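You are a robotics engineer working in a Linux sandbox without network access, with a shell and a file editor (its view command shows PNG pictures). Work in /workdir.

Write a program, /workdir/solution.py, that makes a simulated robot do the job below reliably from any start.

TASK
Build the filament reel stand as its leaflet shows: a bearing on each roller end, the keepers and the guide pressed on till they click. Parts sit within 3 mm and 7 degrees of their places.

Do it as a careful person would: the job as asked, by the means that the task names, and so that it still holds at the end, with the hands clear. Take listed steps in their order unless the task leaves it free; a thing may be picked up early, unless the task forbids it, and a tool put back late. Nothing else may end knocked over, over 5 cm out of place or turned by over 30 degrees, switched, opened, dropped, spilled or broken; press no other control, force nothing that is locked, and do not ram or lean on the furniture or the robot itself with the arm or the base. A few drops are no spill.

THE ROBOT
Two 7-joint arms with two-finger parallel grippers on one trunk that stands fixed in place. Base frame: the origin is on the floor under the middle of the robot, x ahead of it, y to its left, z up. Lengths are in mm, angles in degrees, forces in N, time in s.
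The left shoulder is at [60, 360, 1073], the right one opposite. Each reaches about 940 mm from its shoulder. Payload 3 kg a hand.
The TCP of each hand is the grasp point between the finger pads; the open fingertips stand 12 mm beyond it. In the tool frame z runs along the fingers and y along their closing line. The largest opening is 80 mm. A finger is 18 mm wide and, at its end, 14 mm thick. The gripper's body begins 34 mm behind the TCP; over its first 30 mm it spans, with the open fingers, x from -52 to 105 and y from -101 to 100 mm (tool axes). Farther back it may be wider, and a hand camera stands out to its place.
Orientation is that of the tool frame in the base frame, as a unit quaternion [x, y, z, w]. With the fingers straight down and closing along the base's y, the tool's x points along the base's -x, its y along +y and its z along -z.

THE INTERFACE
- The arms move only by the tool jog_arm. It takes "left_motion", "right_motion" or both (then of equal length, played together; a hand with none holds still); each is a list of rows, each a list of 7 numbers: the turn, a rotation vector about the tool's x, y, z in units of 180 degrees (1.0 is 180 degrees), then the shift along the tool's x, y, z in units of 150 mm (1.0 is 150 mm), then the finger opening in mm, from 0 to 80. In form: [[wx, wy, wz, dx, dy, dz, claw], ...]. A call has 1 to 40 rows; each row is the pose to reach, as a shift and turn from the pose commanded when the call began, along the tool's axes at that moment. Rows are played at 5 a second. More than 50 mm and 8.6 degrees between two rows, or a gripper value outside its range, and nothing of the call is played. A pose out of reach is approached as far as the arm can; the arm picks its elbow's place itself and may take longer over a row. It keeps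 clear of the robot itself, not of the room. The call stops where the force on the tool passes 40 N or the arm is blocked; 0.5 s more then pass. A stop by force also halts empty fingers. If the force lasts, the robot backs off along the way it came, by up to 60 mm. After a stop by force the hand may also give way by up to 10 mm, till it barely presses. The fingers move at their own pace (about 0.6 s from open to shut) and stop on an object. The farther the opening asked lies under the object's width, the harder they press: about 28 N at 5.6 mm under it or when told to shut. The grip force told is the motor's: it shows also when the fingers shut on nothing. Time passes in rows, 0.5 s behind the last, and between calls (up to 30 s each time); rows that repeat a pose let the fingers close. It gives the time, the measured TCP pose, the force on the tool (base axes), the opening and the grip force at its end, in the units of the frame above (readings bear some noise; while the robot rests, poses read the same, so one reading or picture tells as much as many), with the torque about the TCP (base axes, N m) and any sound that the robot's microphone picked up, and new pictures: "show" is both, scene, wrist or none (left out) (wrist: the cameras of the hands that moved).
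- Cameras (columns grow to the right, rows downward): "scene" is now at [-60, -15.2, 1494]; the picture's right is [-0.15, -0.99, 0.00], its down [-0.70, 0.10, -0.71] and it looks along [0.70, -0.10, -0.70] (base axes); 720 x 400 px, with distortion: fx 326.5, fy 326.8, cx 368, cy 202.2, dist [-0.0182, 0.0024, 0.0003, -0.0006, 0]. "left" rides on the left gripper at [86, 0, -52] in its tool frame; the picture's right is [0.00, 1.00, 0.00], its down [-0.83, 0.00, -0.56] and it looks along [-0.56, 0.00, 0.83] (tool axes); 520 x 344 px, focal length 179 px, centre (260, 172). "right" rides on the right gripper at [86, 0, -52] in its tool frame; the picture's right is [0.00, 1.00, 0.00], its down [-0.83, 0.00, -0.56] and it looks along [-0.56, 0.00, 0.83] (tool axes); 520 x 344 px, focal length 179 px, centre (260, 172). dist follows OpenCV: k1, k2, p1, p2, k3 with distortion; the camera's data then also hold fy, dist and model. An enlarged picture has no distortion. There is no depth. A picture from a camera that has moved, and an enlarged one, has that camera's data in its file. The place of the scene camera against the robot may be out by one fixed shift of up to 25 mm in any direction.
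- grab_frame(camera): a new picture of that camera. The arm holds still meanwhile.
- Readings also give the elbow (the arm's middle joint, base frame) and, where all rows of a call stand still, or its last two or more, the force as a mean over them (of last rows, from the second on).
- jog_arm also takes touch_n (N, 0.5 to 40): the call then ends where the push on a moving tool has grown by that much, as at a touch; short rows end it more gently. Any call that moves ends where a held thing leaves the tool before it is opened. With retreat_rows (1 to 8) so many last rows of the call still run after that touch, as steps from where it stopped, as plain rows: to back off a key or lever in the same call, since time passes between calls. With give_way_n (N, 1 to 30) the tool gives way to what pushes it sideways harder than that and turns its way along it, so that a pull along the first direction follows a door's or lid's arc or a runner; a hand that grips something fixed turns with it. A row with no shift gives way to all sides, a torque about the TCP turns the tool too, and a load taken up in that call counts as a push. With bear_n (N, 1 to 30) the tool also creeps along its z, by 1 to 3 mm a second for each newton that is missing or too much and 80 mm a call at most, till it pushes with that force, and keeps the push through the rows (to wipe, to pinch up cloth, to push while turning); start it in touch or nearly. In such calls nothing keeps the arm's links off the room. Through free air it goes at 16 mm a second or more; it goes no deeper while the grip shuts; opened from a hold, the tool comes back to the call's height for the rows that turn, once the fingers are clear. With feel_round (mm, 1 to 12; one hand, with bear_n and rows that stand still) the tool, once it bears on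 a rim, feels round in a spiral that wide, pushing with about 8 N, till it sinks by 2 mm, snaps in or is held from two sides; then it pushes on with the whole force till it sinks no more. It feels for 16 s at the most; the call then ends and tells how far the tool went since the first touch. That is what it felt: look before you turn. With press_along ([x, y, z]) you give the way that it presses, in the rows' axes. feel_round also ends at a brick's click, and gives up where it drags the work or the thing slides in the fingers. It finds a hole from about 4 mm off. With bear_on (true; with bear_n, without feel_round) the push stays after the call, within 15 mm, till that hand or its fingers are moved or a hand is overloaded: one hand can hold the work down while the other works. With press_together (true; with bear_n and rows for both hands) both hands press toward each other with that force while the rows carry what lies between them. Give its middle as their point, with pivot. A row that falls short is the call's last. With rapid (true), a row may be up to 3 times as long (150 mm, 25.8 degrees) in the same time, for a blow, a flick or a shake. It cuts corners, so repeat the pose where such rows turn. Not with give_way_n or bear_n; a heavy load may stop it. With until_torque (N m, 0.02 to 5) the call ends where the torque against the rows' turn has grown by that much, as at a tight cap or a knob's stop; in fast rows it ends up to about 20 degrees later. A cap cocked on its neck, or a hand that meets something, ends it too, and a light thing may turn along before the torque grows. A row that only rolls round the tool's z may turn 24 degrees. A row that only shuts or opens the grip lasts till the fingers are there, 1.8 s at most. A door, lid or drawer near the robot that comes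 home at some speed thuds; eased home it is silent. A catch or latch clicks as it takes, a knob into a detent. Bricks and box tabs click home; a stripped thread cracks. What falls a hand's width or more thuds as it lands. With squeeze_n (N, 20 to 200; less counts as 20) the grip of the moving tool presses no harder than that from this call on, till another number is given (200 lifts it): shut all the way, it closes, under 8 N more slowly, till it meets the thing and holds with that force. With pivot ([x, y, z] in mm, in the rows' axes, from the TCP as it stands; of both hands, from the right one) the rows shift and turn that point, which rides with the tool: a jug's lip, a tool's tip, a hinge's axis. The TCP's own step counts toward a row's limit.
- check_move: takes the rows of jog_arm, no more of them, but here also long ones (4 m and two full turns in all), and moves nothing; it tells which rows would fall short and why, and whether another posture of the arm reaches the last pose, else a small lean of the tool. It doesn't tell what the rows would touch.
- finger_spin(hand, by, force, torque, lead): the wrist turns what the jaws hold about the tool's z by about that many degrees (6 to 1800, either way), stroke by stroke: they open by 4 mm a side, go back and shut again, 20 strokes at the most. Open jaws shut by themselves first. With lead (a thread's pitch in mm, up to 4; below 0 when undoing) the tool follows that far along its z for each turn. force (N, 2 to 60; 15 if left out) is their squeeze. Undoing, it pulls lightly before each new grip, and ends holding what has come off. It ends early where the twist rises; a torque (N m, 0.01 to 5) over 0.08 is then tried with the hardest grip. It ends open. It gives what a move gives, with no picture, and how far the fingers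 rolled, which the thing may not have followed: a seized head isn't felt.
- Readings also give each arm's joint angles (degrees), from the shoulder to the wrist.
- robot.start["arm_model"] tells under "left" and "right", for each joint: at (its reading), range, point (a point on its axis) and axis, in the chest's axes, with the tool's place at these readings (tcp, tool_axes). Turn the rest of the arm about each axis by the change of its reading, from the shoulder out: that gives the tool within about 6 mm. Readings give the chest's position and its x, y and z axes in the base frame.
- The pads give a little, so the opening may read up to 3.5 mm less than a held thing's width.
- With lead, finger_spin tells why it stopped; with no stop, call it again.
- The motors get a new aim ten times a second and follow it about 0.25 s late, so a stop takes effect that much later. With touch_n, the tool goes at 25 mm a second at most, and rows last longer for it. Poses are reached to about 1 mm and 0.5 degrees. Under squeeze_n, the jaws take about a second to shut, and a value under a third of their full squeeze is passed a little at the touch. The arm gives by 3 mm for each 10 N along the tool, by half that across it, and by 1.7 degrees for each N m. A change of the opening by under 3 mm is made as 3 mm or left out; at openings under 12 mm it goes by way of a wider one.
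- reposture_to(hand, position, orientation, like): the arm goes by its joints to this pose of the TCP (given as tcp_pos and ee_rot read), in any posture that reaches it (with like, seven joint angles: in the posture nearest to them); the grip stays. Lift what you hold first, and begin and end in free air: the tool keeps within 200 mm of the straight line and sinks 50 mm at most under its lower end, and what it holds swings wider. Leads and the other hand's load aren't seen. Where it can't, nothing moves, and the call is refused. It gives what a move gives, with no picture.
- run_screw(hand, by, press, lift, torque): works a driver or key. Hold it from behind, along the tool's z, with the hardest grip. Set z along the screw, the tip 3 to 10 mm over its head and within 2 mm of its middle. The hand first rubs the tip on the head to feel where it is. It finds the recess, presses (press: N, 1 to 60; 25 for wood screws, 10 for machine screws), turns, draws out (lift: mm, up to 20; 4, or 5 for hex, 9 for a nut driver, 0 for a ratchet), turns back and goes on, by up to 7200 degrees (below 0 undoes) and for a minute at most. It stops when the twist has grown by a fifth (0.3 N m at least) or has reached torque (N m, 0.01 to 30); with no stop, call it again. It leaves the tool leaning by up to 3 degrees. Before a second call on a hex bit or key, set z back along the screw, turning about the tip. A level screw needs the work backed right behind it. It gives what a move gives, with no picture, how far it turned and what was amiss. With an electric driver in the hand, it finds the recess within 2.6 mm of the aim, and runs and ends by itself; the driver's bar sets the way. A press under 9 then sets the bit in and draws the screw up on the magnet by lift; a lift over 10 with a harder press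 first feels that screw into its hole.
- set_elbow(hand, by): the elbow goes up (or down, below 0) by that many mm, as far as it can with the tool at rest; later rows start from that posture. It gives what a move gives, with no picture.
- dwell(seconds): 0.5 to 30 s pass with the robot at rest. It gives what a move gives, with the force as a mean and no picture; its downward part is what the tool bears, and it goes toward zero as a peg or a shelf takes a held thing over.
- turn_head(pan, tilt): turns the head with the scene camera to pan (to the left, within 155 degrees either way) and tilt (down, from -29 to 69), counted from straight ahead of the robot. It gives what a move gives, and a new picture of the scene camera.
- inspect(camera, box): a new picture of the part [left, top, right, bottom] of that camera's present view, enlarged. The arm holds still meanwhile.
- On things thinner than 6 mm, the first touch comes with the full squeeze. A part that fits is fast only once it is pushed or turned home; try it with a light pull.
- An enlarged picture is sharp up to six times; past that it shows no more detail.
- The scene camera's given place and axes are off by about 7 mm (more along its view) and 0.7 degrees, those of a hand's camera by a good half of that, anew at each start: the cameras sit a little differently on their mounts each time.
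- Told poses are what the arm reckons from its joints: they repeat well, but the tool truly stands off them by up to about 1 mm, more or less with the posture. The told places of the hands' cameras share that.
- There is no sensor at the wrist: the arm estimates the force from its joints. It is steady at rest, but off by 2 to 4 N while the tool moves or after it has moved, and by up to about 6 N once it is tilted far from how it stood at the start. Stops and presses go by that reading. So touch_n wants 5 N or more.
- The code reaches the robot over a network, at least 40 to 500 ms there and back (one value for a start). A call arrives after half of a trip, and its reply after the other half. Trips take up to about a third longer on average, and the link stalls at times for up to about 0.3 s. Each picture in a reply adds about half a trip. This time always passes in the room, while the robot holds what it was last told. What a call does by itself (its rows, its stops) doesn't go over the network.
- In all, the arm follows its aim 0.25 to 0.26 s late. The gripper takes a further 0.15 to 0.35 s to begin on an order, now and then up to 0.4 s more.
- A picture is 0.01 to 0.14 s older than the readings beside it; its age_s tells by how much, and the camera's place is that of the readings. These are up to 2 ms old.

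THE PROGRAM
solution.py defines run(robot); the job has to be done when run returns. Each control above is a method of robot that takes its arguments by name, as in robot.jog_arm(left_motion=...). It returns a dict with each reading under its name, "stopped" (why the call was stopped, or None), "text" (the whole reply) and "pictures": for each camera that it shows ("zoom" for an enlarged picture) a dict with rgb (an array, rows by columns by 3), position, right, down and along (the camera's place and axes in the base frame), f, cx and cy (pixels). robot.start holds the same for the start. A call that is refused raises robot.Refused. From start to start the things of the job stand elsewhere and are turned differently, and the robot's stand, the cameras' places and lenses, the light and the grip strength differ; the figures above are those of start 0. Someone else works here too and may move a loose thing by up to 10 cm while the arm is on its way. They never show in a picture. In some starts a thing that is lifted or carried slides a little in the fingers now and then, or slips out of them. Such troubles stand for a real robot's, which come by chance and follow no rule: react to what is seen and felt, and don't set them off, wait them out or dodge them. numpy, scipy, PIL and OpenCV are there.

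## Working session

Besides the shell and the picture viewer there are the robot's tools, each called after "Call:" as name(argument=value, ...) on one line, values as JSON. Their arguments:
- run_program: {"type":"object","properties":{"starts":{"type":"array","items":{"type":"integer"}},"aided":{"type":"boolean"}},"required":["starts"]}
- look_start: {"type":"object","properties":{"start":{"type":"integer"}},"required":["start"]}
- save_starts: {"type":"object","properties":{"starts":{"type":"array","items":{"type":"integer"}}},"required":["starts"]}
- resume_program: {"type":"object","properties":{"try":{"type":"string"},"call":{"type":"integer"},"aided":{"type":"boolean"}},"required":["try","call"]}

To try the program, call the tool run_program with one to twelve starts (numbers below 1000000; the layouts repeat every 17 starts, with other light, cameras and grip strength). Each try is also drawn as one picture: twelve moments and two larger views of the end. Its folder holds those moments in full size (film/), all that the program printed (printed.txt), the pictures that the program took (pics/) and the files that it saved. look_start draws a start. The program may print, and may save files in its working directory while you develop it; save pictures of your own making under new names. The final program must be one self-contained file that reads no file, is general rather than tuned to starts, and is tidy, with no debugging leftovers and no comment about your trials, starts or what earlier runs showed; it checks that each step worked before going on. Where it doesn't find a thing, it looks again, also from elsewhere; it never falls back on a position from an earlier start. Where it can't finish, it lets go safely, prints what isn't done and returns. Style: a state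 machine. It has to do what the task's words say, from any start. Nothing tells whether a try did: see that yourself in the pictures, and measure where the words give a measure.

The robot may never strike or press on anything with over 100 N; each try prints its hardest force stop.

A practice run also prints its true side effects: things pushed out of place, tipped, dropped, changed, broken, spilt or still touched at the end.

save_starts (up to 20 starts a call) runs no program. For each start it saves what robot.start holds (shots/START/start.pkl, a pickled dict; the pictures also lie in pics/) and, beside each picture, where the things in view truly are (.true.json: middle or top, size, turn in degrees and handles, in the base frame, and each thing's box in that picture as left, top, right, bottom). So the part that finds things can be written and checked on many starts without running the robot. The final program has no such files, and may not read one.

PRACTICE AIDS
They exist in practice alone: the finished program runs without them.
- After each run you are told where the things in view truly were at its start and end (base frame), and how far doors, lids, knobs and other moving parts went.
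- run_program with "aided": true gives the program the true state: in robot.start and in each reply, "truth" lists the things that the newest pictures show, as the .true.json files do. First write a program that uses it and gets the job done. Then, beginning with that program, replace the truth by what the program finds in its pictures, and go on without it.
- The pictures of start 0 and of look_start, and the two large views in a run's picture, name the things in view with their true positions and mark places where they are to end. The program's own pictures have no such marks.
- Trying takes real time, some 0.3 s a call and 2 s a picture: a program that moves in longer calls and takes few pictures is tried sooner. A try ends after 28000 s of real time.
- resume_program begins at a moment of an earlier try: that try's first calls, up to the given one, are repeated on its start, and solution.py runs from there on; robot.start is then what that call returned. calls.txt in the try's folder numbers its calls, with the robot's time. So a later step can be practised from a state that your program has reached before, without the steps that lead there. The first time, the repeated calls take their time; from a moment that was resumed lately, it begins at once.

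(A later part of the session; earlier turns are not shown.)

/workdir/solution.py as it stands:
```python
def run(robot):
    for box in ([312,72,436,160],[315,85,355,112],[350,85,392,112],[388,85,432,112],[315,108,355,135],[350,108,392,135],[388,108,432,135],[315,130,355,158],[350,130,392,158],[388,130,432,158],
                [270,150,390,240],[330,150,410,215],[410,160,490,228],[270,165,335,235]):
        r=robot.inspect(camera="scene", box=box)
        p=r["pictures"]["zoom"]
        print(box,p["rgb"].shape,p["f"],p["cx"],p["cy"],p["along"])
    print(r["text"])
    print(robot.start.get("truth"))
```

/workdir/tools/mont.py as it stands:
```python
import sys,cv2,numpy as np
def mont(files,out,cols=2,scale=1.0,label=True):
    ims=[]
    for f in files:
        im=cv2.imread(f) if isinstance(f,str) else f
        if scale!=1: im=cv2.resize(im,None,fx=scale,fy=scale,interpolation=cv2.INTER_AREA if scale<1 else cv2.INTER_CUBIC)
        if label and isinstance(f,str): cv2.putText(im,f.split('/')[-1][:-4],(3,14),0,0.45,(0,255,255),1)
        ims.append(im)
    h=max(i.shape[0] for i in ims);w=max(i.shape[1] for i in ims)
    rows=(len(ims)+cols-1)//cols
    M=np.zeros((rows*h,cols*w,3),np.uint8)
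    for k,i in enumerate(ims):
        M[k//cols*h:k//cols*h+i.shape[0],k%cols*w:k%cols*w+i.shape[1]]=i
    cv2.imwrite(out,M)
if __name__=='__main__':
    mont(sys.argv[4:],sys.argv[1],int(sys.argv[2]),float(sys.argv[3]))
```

View /workdir/view/a.png

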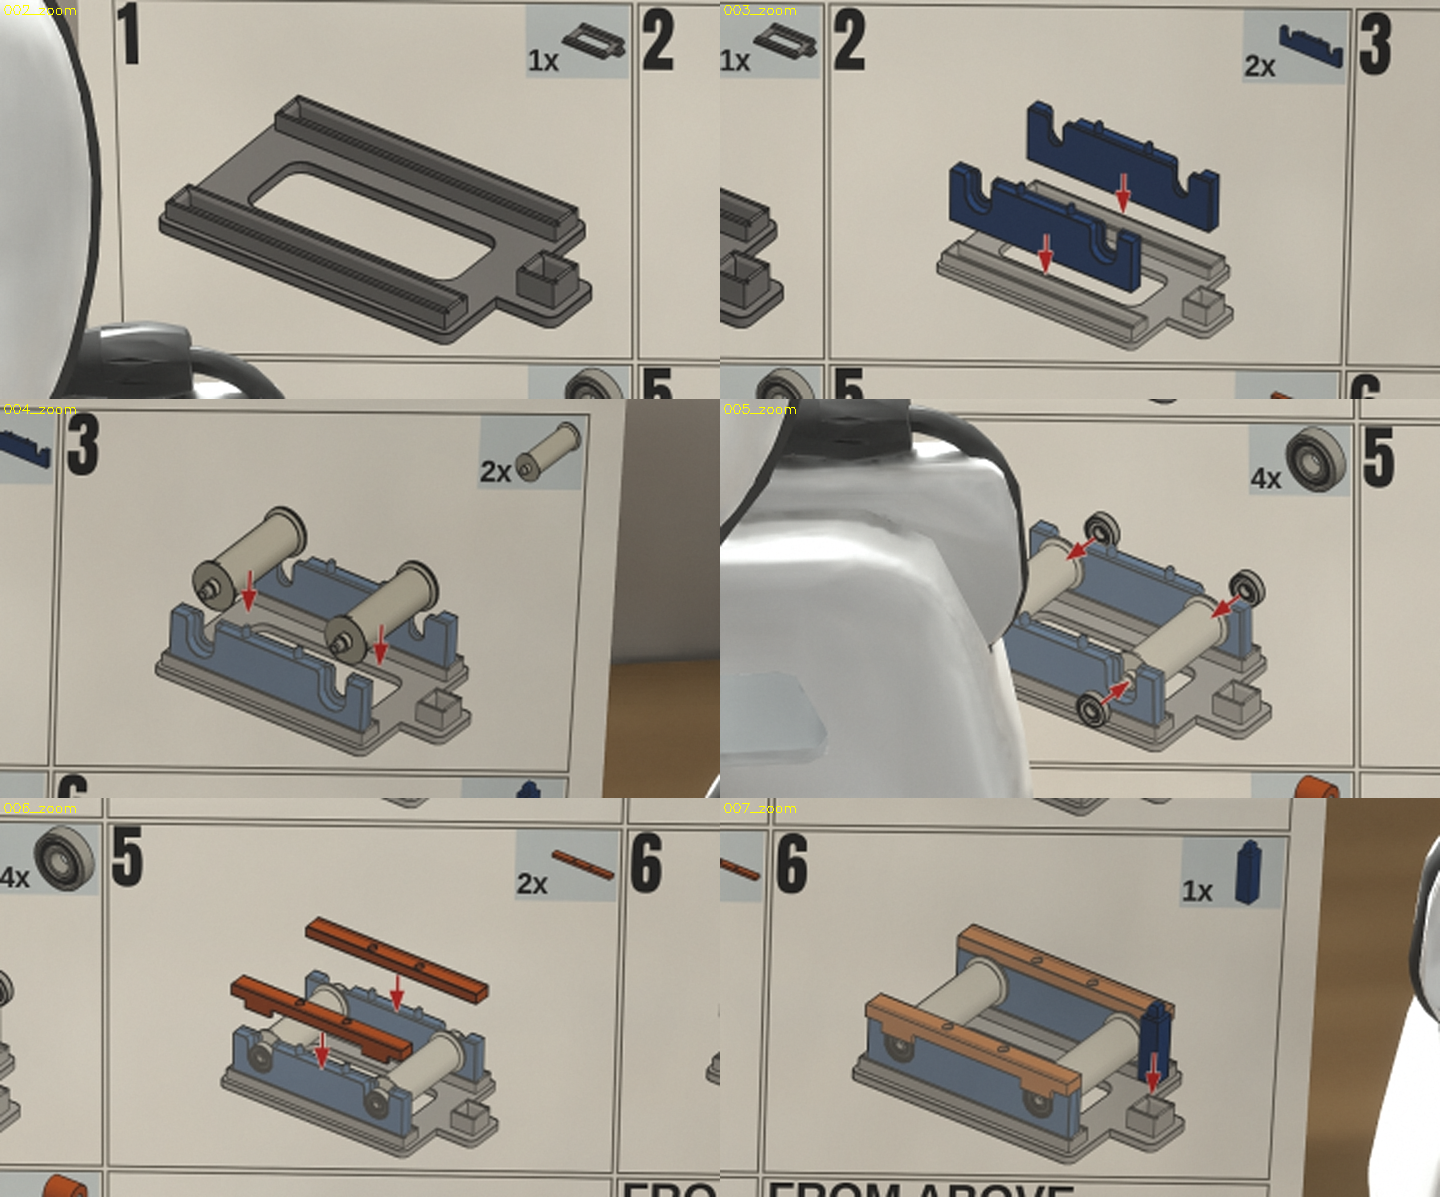

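View /workdir/view/b.png

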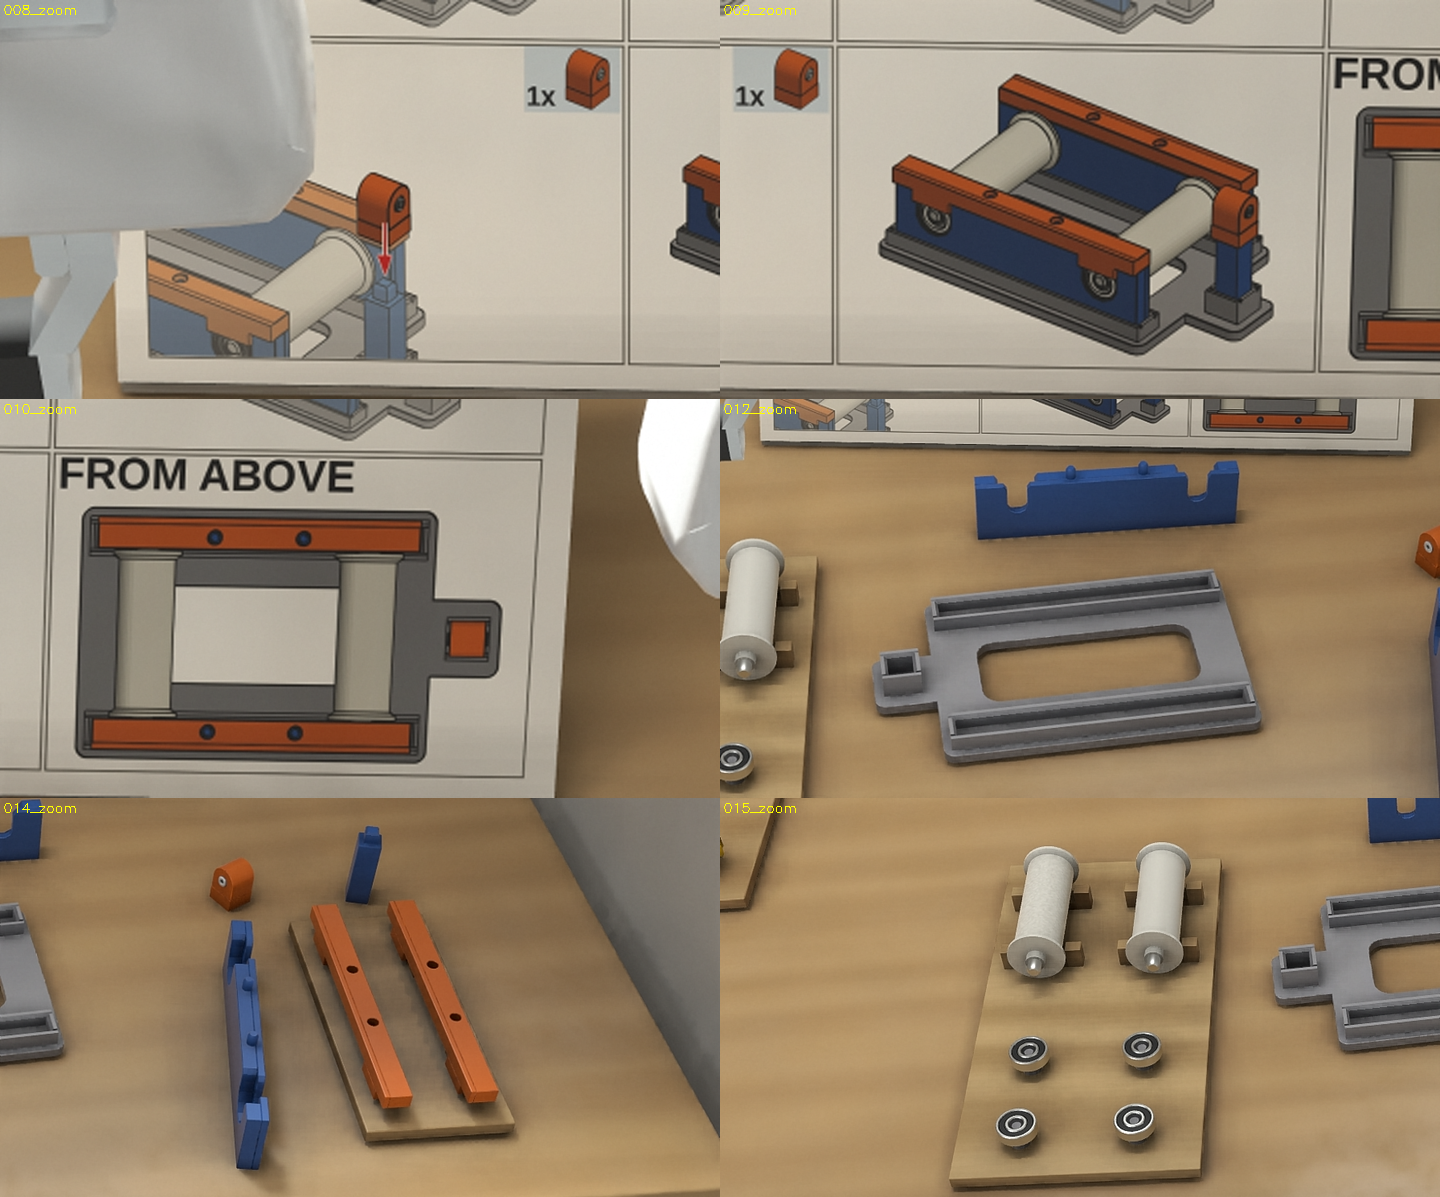

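```bash
cd /workdir && mkdir -p src exp && cat > exp/base0.py <<'EOF'
import numpy as np, cv2, pickle
from scipy.spatial.transform import Rotation as Rot
np.set_printoptions(precision=2,suppress=True,linewidth=200)
def Rz(a): return Rot.from_euler('z',a,degrees=True).as_matrix()
def Ry(a): return Rot.from_euler('y',a,degrees=True).as_matrix()
def Rx(a): return Rot.from_euler('x',a,degrees=True).as_matrix()
DOWN=np.diag([-1.,1,-1])
CAM=np.array([86.,0,-52]); CAL=np.array([-0.562,0,0.827])
class B:
    def __init__(s,robot):
        s.r=robot; s.last=dict(robot.start); s.op={'left':80,'right':80}; s.shots=[]
    def upd(s,r):
        s.last.update(r); return r
    def pose(s,h):
        return np.array(s.last[h+'_tcp_pos'],float),Rot.from_quat(s.last[h+'_ee_rot']).as_matrix()
    def move(s,h,P,R=None,op=None,step=35,turn=7,**kw):
        if op is not None: s.op[h]=op
        P0,R0=s.pose(h)
        if R is None: R=R0
        d=R0.T@(np.array(P)-P0); w=Rot.from_matrix(R0.T@R).as_rotvec(degrees=True)
        n=int(max(1,np.ceil(np.linalg.norm(d)/step),np.ceil(np.linalg.norm(w)/turn)))
        rows=[[*(w*k/n/180),*(d*k/n/150),s.op[h]] for k in range(1,n+1)]
        r=s.upd(s.r.jog_arm(**{h+'_motion':[[float(x) for x in q] for q in rows]},**kw))
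        P1,R1=s.pose(h)
        print('move',h,np.array(P),'err',P1-P,Rot.from_matrix(R.T@R1).as_rotvec(degrees=True),r['stopped'],r[h+'_joint angles'],r[h+'_wrist_force'])
        return r
    def look(s,h,X,yaw,tilt,dist):
        R=Rz(yaw)@DOWN@Ry(tilt)
        P=np.array(X)-R@(CAM+CAL*dist)
        return s.move(h,P,R)
    def zoom(s,cam,X,rad,name='',pic=None):
        if pic is None:
            pic=s.r.grab_frame(camera=cam)['pictures'][cam]
        d=np.array(X)-pic['position']; z=d@pic['along']
        u=pic['cx']+pic['f']*(d@pic['right'])/z; v=pic['cy']+pic['f']*(d@pic['down'])/z
        H,W=pic['rgb'].shape[:2]
        hw=pic['f']*rad/z; hh=hw*H/W
        u=np.clip(u,hw,W-hw);v=np.clip(v,hh,H-hh)
        r=s.r.inspect(camera=cam,box=[int(u-hw),int(v-hh),int(u+hw),int(v+hh)])
        p=r['pictures']['zoom']
        s.shots.append(dict(name=name,cam=cam,pic=p,full={k:v for k,v in pic.items() if k!='rgb'},read={k:v for k,v in s.last.items() if k not in('pictures','arm_model')}))
        return p
    def save(s): pickle.dump(s.shots,open('shots.pkl','wb'))
EOF
cat exp/base0.py > solution.py; cat >> solution.py <<'EOF'
def run(robot):
    b=B(robot)
    r=b.move('left',[450,350,1000],DOWN)
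    print(r['text']); print(r.keys())
    h='right'
    for name,X,rad,views in [
        ('cheek',[635,-271,764],95,[(-10,34,200),(80,0,190),(80,-20,220),(-10,0,190),(-100,0,190),(-100,-20,220)]),
        ('keeper',[656,-366,760],100,[(-90,-20,240),(-90,34,200),(0,0,200),(90,-20,240)]),
        ('post',[774,-379,767],45,[(60,-10,190),(0,20,170),(-30,-10,190)]),
        ('guide',[778,-298,754],40,[(-61,-10,200),(0,20,170),(29,-10,200),(119,0,190)]),
        ('base',[703,-63,751],135,[(4,34,220),(4,0,200),(94,0,200),(45,-10,220)]),
        ]:
        for yaw,tilt,dist in views:
            b.look(h,X,yaw,tilt,dist)
            b.zoom(h,X,rad,name)
    b.move('right',[500,-300,1000],DOWN)
    h='left'
    for name,X,rad,views in [
        ('roller',[743,144,770],85,[(-2,34,200),(-2,-10,220),(-92,-15,220),(-92,34,200)]),
        ('bearing',[604,149,761],65,[(-92,34,160),(-92,-20,220),(0,-20,220),(0,0,150)]),
        ]:
        for yaw,tilt,dist in views:
            b.look(h,X,yaw,tilt,dist)
            b.zoom(h,X,rad,name)
    b.save()
EOF
```

```text
(no output)
```

Call:
run_program(starts=[1], aided=true)

```text
start 1: the program ran to its end; ended at 108 s after 89 calls; force stops 1, the hardest at 50 N; side effects: none; picture: runs/004_start1/film.png
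truly, at the start (base frame, mm): reel stand base middle [703.0, -63.0, 751.0], turned 94.0 degrees; side cheek middle [833.0, -103.0, 764.0], turned -89.0 degrees; side cheek middle [635.0, -271.0, 764.0], turned -10.0 degrees; reel roller middle [745.0, 179.0, 770.0], turned -92.0 degrees; black-sealed bearing middle [578.0, 182.0, 761.0], turned -92.0 degrees; black-sealed bearing middle [575.0, 118.0, 761.0], turned -92.0 degrees; reel roller middle [742.0, 109.0, 770.0], turned -92.0 degrees; black-sealed bearing middle [632.0, 180.0, 761.0], turned -92.0 degrees; black-sealed bearing middle [630.0, 116.0, 761.0], turned -92.0 degrees; guide post middle [774.0, -379.0, 767.0], turned 164.0 degrees; bearing keeper middle [656.0, -342.0, 761.0], turned 0.0 degrees; bearing keeper middle [656.0, -390.0, 761.0], turned 0.0 degrees; filament guide middle [778.0, -298.0, 754.0], turned -61.0 degrees; roller parts board middle [681.0, 146.0, 752.0], turned -92.0 degrees; keeper board middle [656.0, -368.0, 750.0], turned -90.0 degrees
truly, at the end (base frame, mm): reel stand base middle [703.0, -63.0, 751.0], turned 94.0 degrees; side cheek middle [833.0, -103.0, 764.0], turned -89.0 degrees; side cheek middle [635.0, -271.0, 764.0], turned -10.0 degrees; reel roller middle [745.0, 179.0, 770.0], turned -92.0 degrees; black-sealed bearing middle [578.0, 182.0, 761.0], turned -92.0 degrees; black-sealed bearing middle [575.0, 118.0, 761.0], turned -92.0 degrees; reel roller middle [742.0, 109.0, 770.0], turned -92.0 degrees; black-sealed bearing middle [632.0, 180.0, 761.0], turned -92.0 degrees; black-sealed bearing middle [630.0, 116.0, 761.0], turned -92.0 degrees; guide post middle [774.0, -379.0, 767.0], turned 164.0 degrees; bearing keeper middle [656.0, -342.0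, 761.0], turned 0.0 degrees; bearing keeper middle [656.0, -390.0, 761.0], turned 0.0 degrees; filament guide middle [778.0, -298.0, 754.0], turned -61.0 degrees; roller parts board middle [681.0, 146.0, 752.0], turned -92.0 degrees; keeper board middle [656.0, -368.0, 750.0], turned -90.0 degrees; sun gear middle [827.0, 408.0, 780.0], turned -90.0 degrees
3.6, 36.8, -24.7, 104.1, 16.0, 34.2, 21.8] [1.1, -0.5, -0.8]
move right [ 755.85 -258.04  861.09] err [-1.05  0.54 -0.29] [ 0.18 -0.09  0.04] None [36.8, 45.3, -31.9, 92.5, 17.3, 45.7, 62.8] [-0.1, -0.9, -1.3]
move right [ 799.33 -298.    840.51] err [-3.73  2.1   1.19] [-0.13 -1.81  4.05] None [7.6, 77.0, -11.7, 25.4, 12.6, 96.3, 6.5] [1.6, -0.6, 0.0]
move right [ 738.04 -320.15  861.09] err [0.56 0.65 0.71] [-0.02 -0.44  0.04] None [4.3, 34.2, -1.4, 104.8, 9.9, 32.0, -33.8] [1.3, 1.2, -1.1]
move right [ 788.07 -316.17  859.13] err [ 0.03 -0.23 -1.13] [-0.21 -0.14  0.02] None [-6.0, 47.3, 12.5, 80.3, -11.3, 53.9, -109.7] [1.4, -0.2, 0.1]
move right [744.36 -60.11 879.77] err [  18.84 -111.79   -9.57] [ 14.84  -9.53 -48.73] None [16.2, 73.6, 0.8, 26.8, -5.7, 100.5, -39.3] [0.9, 0.4, 0.2]
move right [676.66 -64.84 864.4 ] err [-0.16 -1.16  1.3 ] [-0.22 -0.24  0.22] None [25.4, 37.3, 0.1, 95.7, 0.1, 46.7, 21.6] [0.6, -0.4, -0.1]
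move right [704.84 -89.34 864.4 ] err [-0.24  0.74 -1.2 ] [-0.58  0.39 -0.3 ] None [9.6, 42.0, 16.2, 89.6, -14.1, 51.1, -63.5] [0.9, 0.2, 0.0]
move right [ 660.83 -105.17  872.43] err [-0.13  0.37  1.17] [ 0.31 -0.57  0.34] None [12.4, 29.5, 10.5, 112.1, -2.3, 29.1, -21.6] [1.5, 0.1, -0.4]
move right [ 500 -300 1000] err [ 1.  -1.  -0.2] [0.   0.23 0.  ] None [5.9, -12.0, 1.7, 143.4, 0.5, 48.8, 7.2] [2.2, 0.3, -0.6]
move left [784.5  142.55 878.78] err [-51.6   31.15  18.32] [ 0.06 -5.29 -0.45] None [13.4, 71.7, 0.8, 26.6, 5.2, 109.8, 12.8] [0.4, 1.5, 1.1]
move left [683.4  146.08 891.43] err [-0.1  -0.08  0.57] [ 0.16 -0.22 -0.06] None [33.1, 28.8, -14.3, 110.5, 6.9, 32.0, 13.5] [-0.4, -0.6, 1.0]
move left [745.44 213.95 885.77] err [ 0.66  0.75 -0.37] [0.36 0.12 0.4 ] None [-1.0, 38.9, 12.3, 91.8, 9.6, 49.0, -90.1] [0.3, 1.5, 0.9]
move left [741.55 102.5  878.78] err [ 0.05  0.4  -0.48] [ 0.08 -0.2  -0.2 ] None [32.5, 57.2, -7.3, 59.7, -24.3, 80.2, -56.3] [1.2, 0.0, 0.2]
move left [602.55 107.36 829.78] err [ 0.05 -0.76  0.82] [-0.05 -0.13 -0.07] None [37.8, 37.9, -5.9, 100.9, -28.4, 63.0, -41.4] [0.3, 0.3, 1.3]
move left [606.79 228.76 870.23] err [ 0.11 -0.16  0.77] [-0.02  0.46 -0.02] None [-7.6, 20.6, 18.1, 125.9, 23.8, 34.1, -102.5] [0.5, 2.1, 0.6]
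move left [524.19 149.   870.23] err [-0.09  0.5  -0.23] [ 0.07  0.3  -0.25] None [72.4, 16.5, -43.2, 146.5, 10.7, 4.6, 21.9] [0.5, -0.1, 0.4]
move left [605.7  149.   833.05] err [ 0.1  -0.4   0.55] [0.23 0.   0.  ] None [47.7, 30.4, -26.3, 118.7, 22.9, 35.7, 5.7] [0.9, -0.1, 0.8]
```

```bash
cd /workdir && head -40 runs/004_start1/printed.txt; ls runs/004_start1; cat > tools/ms.py <<'EOF'
import sys,pickle,cv2
sys.path.insert(0,'/workdir/tools')
from mont import mont
S=pickle.load(open(sys.argv[1]+'/shots.pkl','rb'))
ims=[]
for i in map(int,sys.argv[5:]):
    im=cv2.cvtColor(S[i]['pic']['rgb'],cv2.COLOR_RGB2BGR).copy()
    cv2.putText(im,f"{i} {S[i]['name']}",(3,14),0,0.45,(0,255,255),1); ims.append(im)
mont(ims,sys.argv[2],int(sys.argv[3]),float(sys.argv[4]))
EOF
python3 tools/ms.py runs/004_start1 view/a.png 2 1.4 0 1 2 3 4 5
```

```text
move left [ 450  350 1000] err [-0.5 -0.4  0.4] [ 0.11 -0.11  0.11] None [8.1, -22.3, -6.7, 153.1, -3.2, 49.0, 3.9] [-0.4, -0.6, 0.5]
t: 2.3
left_tcp_pos: [449.5, 349.6, 1000.4]
left_ee_rot: [0.001, 1.0, -0.001, 0.001]
left_wrist_force: [-0.4, -0.6, 0.5]
left_torque: [0.08, -0.16, 0.0]
left_opening: 80.1
left_finger_force: 0.1
left_joint angles: [8.1, -22.3, -6.7, 153.1, -3.2, 49.0, 3.9]
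left_elbow: [18.1, 376.1, 1395.9]
right_tcp_pos: [546.8, -307.1, 1025.1]
right_ee_rot: [0.0, 1.0, 0.0, -0.001]
right_wrist_force: [0.3, -0.2, -0.3]
right_torque: [-0.15, -0.08, -0.02]
right_opening: 80.1
right_finger_force: 0.1
right_joint angles: [3.0, -6.7, 3.2, 133.5, 0.5, 53.3, 5.8]
right_elbow: [105.1, -352.9, 1396.1]
left joints allow a turn about the tool's z of: [250.0, -160.0]
chest position: [-0.1, -0.2, 1073.1]
chest axes: [[1.0, 0.0, 0.0], [0.0, 1.0, 0.0001], [0.0, -0.0001, 1.0]]
head pan, tilt: [-4.9, 45.0]
dict_keys(['stopped', 'text', 't', 'left_tcp_pos', 'left_ee_rot', 'left_wrist_force', 'left_torque', 'left_opening', 'left_finger_force', 'left_joint angles', 'left_elbow', 'right_tcp_pos', 'right_ee_rot', 'right_wrist_force', 'right_torque', 'right_opening', 'right_finger_force', 'right_joint angles', 'right_elbow', "left joints allow a turn about the tool's z of", 'chest position', 'chest axes', 'head pan, tilt', 'truth', 'pictures'])
move right [ 675.9  -278.21  872.78] err [ 0.2   0.11 -0.38] [-0.02  0.33 -0.04] None [2.5, 48.0, 3.3, 73.9, 6.2, 91.4, 13.7] [0.6, 0.8, 0.0]
move right [ 631.39 -291.46  869.13] err [-0.19  0.36  0.07] [ 0.35  0.29 -0.02] None [-9.4, 22.5, 16.3, 121.9, -11.0, 36.7, -65.5] [0.7, 0.2, -0.7]
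move right [ 621.14 -349.6   873.23] err [0.16 0.3  0.17] [ 0.06 -0.37 -0.2 ] None [-32.2, 22.1, 30.0, 126.5, 17.3, 33.2, -98.9] [1.2, -0.1, -0.1]
move right [ 614.54 -267.39  869.13] err [-0.44 -0.81 -0.43] [ 0.34 -0.03  0.33] None [8.6, 19.9, 0.9, 124.8, -1.0, 35.3, 20.5] [1.3, -0.1, -0.9]
move right [ 638.61 -250.54  869.13] err [0.89 0.34 0.37] [ 0.2   0.47 -0.18] None [23.7, 24.1, -13.2, 118.7, 9.3, 38.1, 104.1] [0.1, -0.4, -0.7]
move right [ 648.86 -192.4   873.23] err [-0.16 -0.2  -0.23] [ 0.28 -0.06 -0.08] None [51.0, 36.3, -34.5, 104.7, 3.0, 54.9, 118.1] [1.4, -0.3, -2.2]
move right [ 656.   -269.97  880.93] err [-0.6   0.47 -0.43] [-0.08 -0.12  0.01] None [49.8, 33.0, -39.4, 112.5, 1.1, 46.0, 103.5] [-0.1, 0.6, -1.3]
move right [ 656.   -407.53  868.78] err [ 0.6  18.43  1.92] [ 0.05 -5.93 -1.  ] stopped in row 8 (right hand): the arm was blocked (hand on something outside); the commanded pose is now the measured one [7.4, 28.8, -17.8, 111.2, 45.6, 55.9, 49.0] [1.4, -0.5, 1.7]
move right [ 629.6 -366.   873.4] err [-0.4  0.1  0.5] [-0.11 -0.34 -0.11] None [13.9, 20.9, -14.5, 123.4, 8.8, 36.4, -6.7] [0.3, 0.0, -1.0]
move right [ 656.   -462.03  880.93] err [-8.4  33.23 -4.13] [ 4.09  4.87 18.96] stopped in row 13 (right hand): the force on the tool passed its limit at 50 N (the readings are from after the stop); the commanded pose is now the measured one [-13.6, 23.2, 4.5, 118.4, 20.8, 39.6, -96.2] [1.1, -0.8, -0.6]
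move right [ 754.64 -412.53  866.92] err [-0.64  0.03  0.98] [-0.69 -0.84 -0.64] None [-6.3, 38.1, 0.4, 95.1, 14.3, 44.0, -76.8] [1.0, -0.3, -0.1]
move right [ 795.33 -379.    853.51] err [-0.73  0.1   0.29] [ 0.22 -0.89 -1.24] None [2.1, 76.2, -13.3, 25.1, 11.7, 98.3, -4.8] [0.6, -0.4, 0.0]
move right [ 740.47 -359.64  866.92] err [-0.37 -0.76  0.08] [-0.08 -0.08  0.03] None [23.6, 36.8, -24.7, 104.1, 16.0, 34.2, 21.8] [1.1, -0.5, -0.8]
move right [ 755.85 -258.04  861.09] err [-1.05  0.54 -0.29] [ 0.18 -0.09  0.04] None [36.8, 45.3, -31.9, 92.5, 17.3, 45.7, 62.8] [-0.1, -0.9, -1.3]
move right [ 799.33 -298.    840.51] err [-3.73  2.1   1.19] [-0.13 -1.81  4.05] None [7.6, 77.0, -11.7, 25.4, 12.6, 96.3, 6.5] [1.6, -0.6, 0.0]
move right [ 738.04 -320.15  861.09] err [0.56 0.65 0.71] [-0.02 -0.44  0.04] None [4.3, 34.2, -1.4, 104.8, 9.9, 32.0, -33.8] [1.3, 1.2, -1.1]
move right [ 788.07 -316.17  859.13] err [ 0.03 -0.23 -1.13] [-0.21 -0.14  0.02] None [-6.0, 47.3, 12.5, 80.3, -11.3, 53.9, -109.7] [1.4, -0.2, 0.1]
calls.txt
film
film.png
pics
printed.txt
shots.pkl
solution.py
```

View /workdir/view/a.png

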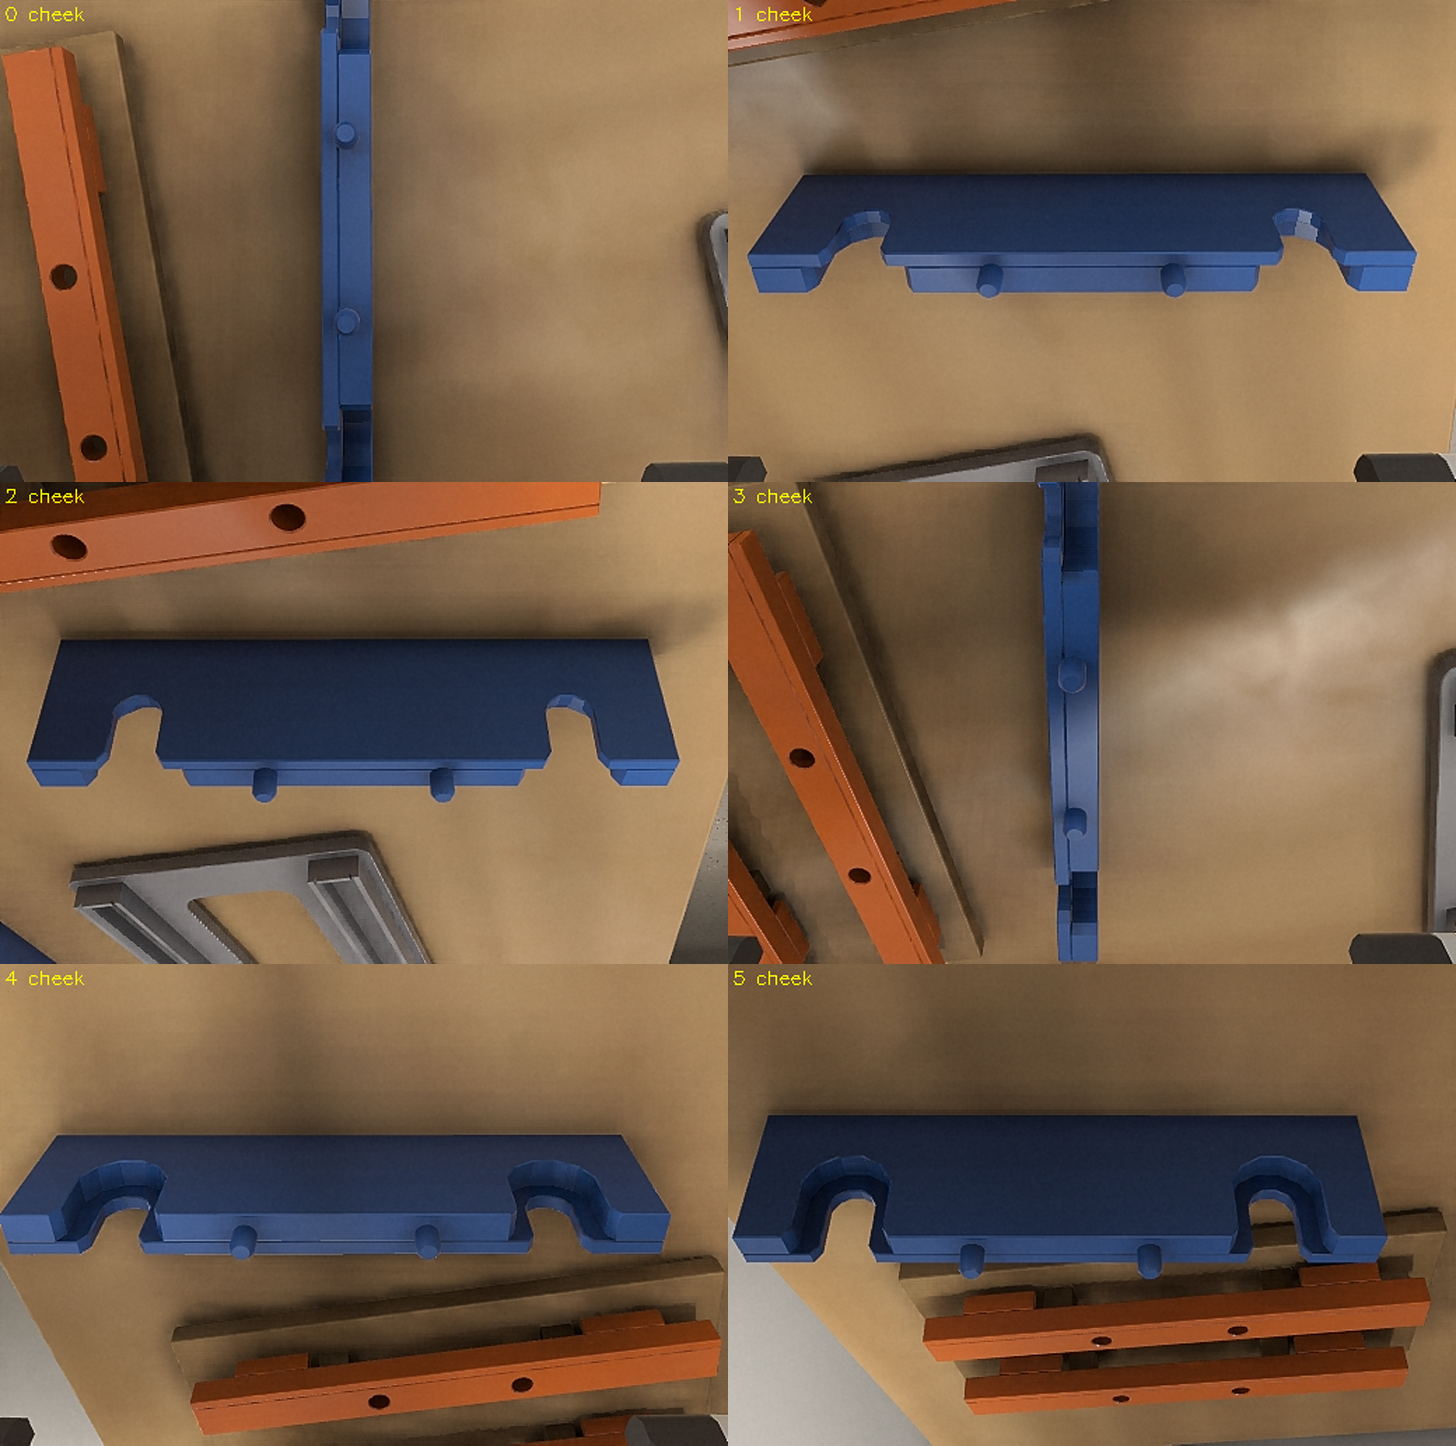

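```bash
cd /workdir && python3 tools/ms.py runs/004_start1 view/a.png 3 1 6 7 8 9 10 11 12 13 14 15 16 17; python3 tools/ms.py runs/004_start1 view/b.png 3 1 18 19 20 21 22 23 24 25 26 27 28
```

```text
(no output)
```

View /workdir/view/a.png

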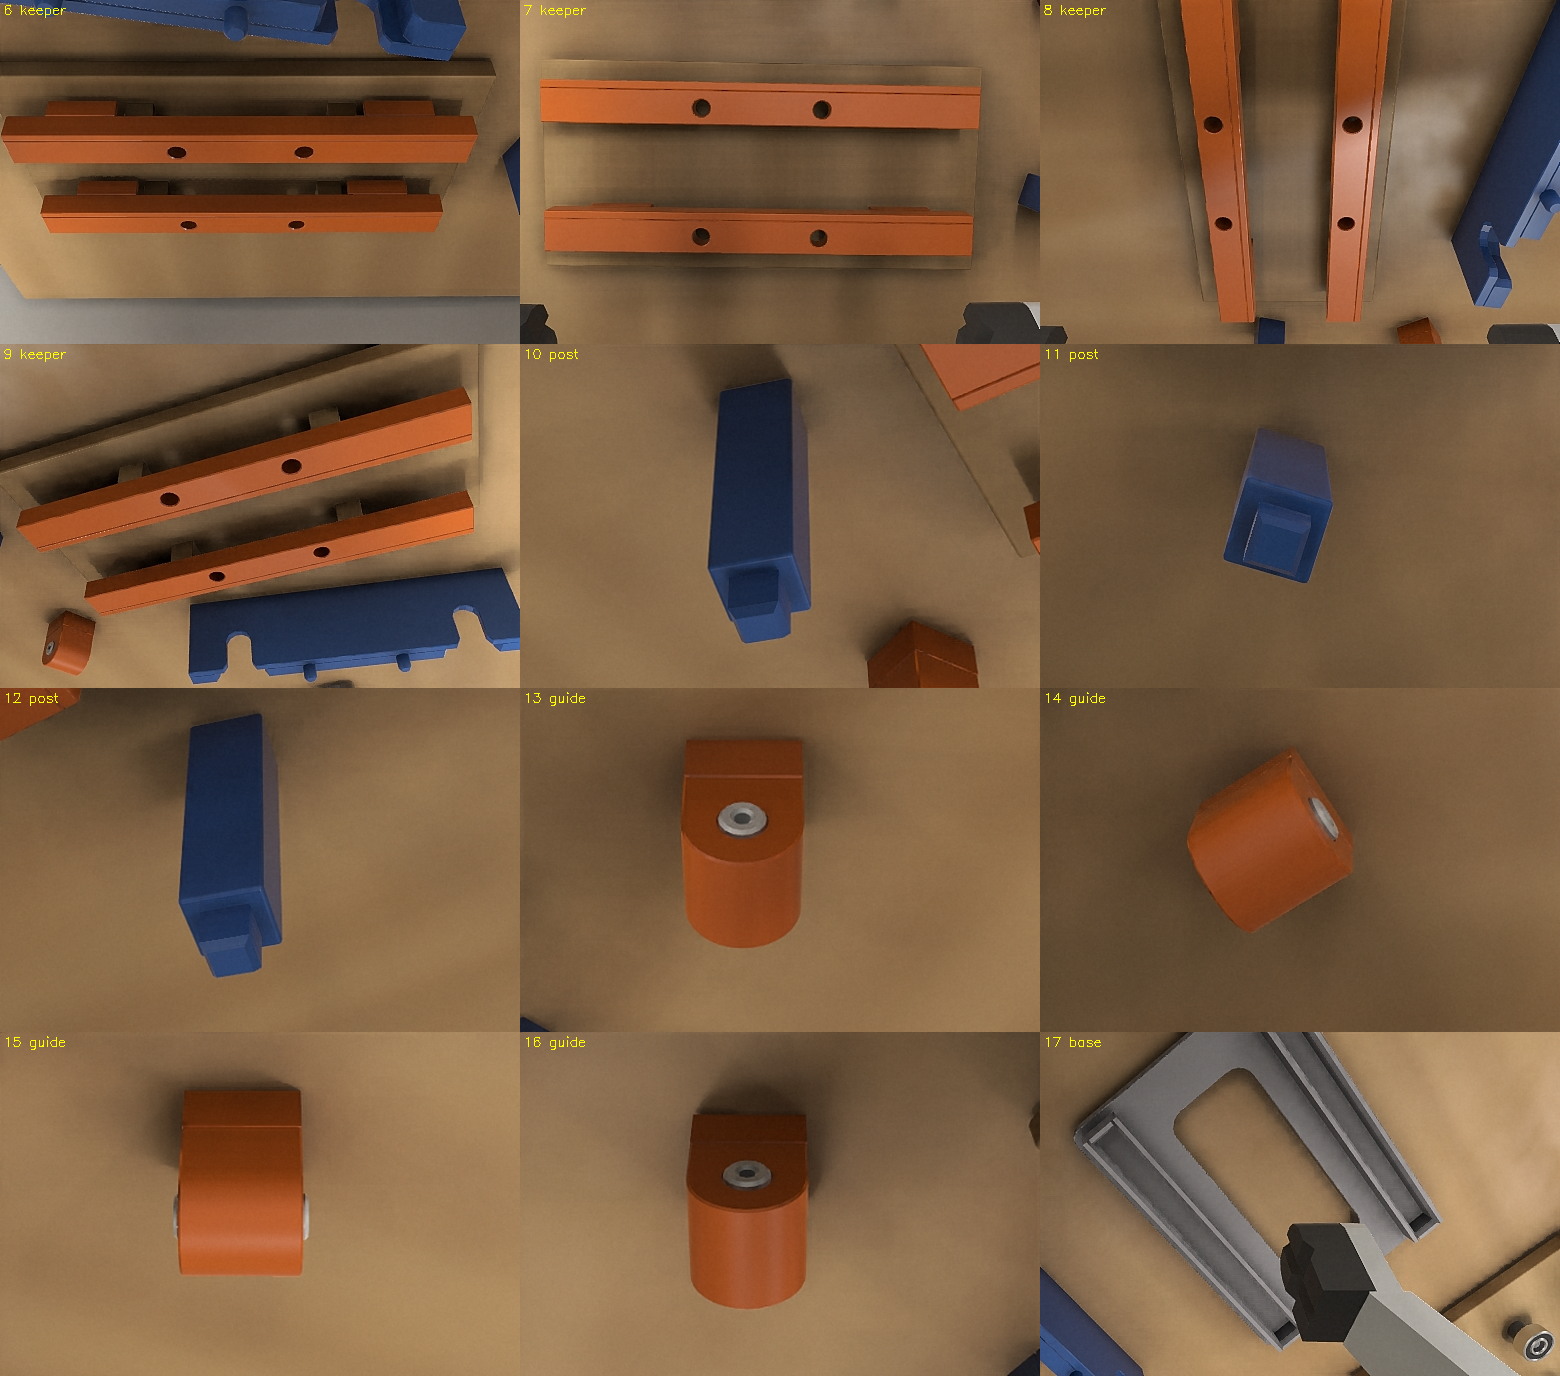

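View /workdir/view/b.png

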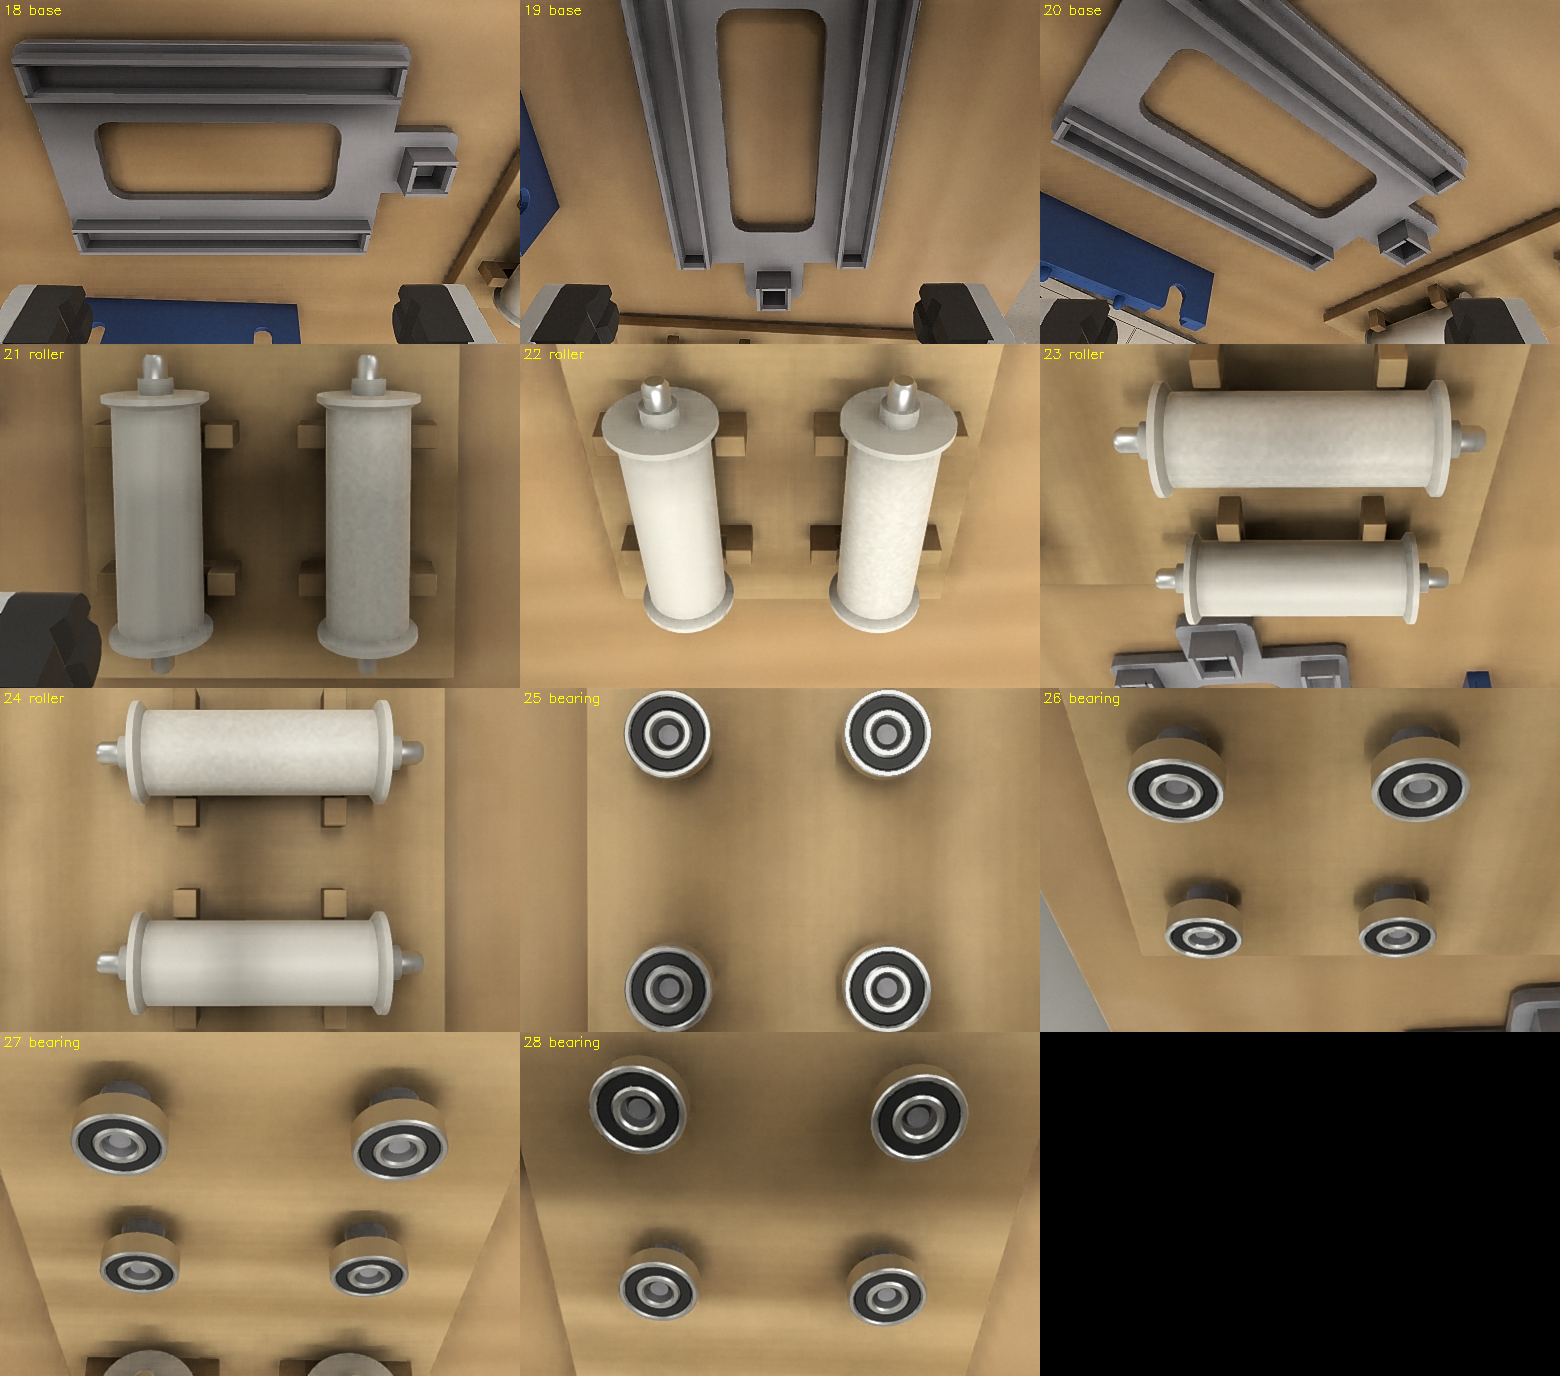

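```bash
cd /workdir && cat exp/base0.py > solution.py; cat >> solution.py <<'EOF'
def run(robot):
    b=B(robot)
    X=np.array([560,-120,930.])
    b.move('right',X,DOWN)
    b.look('left',X,-90,-56,260)
    for yaw,op in ((0,80),(45,80),(90,80),(90,22),(90,0),(-90,0),(0,0)):
        b.move('right',X,Rz(yaw)@DOWN,op=op)
        b.upd(robot.dwell(seconds=1))
        print(b.last['right_opening'])
        b.zoom('left',X+[0,0,80],230,f'hand {yaw} {op}')
        b.zoom('left',X+[0,0,10],70,f'finger {yaw} {op}')
    b.move('right',X,Rz(90)@DOWN@Ry(-60),op=80)
    b.zoom('left',X+[0,0,10],130,f'finger')
    b.move('right',X,Rz(90)@DOWN@Ry(-90),op=80)
    b.zoom('left',X+[0,0,10],170,f'finger')
    b.move('right',X,Rz(90)@DOWN@Ry(-90),op=22)
    b.upd(robot.dwell(seconds=1))
    b.zoom('left',X,45,f'finger')
    P,R=b.pose('right')
    b.zoom('right',P,40,'own 22')
    b.move('right',X,Rz(90)@DOWN@Ry(-90),op=0)
    b.upd(robot.dwell(seconds=1))
    b.zoom('left',X,45,f'finger')
    b.zoom('right',P,40,'own 0')
    b.move('right',X+[0,50,0],Rz(25)@DOWN,op=80)
    P,R=b.pose('right')
    b.zoom('left',P+R@[0,-40,0],35,f'pad')
    b.zoom('right',P+R@[0,-40,0],30,f'own pad')
    b.move('right',[450,-300,1000],DOWN)
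    b.move('left',[450,300,1000],DOWN)
    robot.turn_head(pan=-40,tilt=40)
    robot.turn_head(pan=-10,tilt=20)
    robot.turn_head(pan=-80,tilt=40)
    b.save()
EOF
```

```text
(no output)
```

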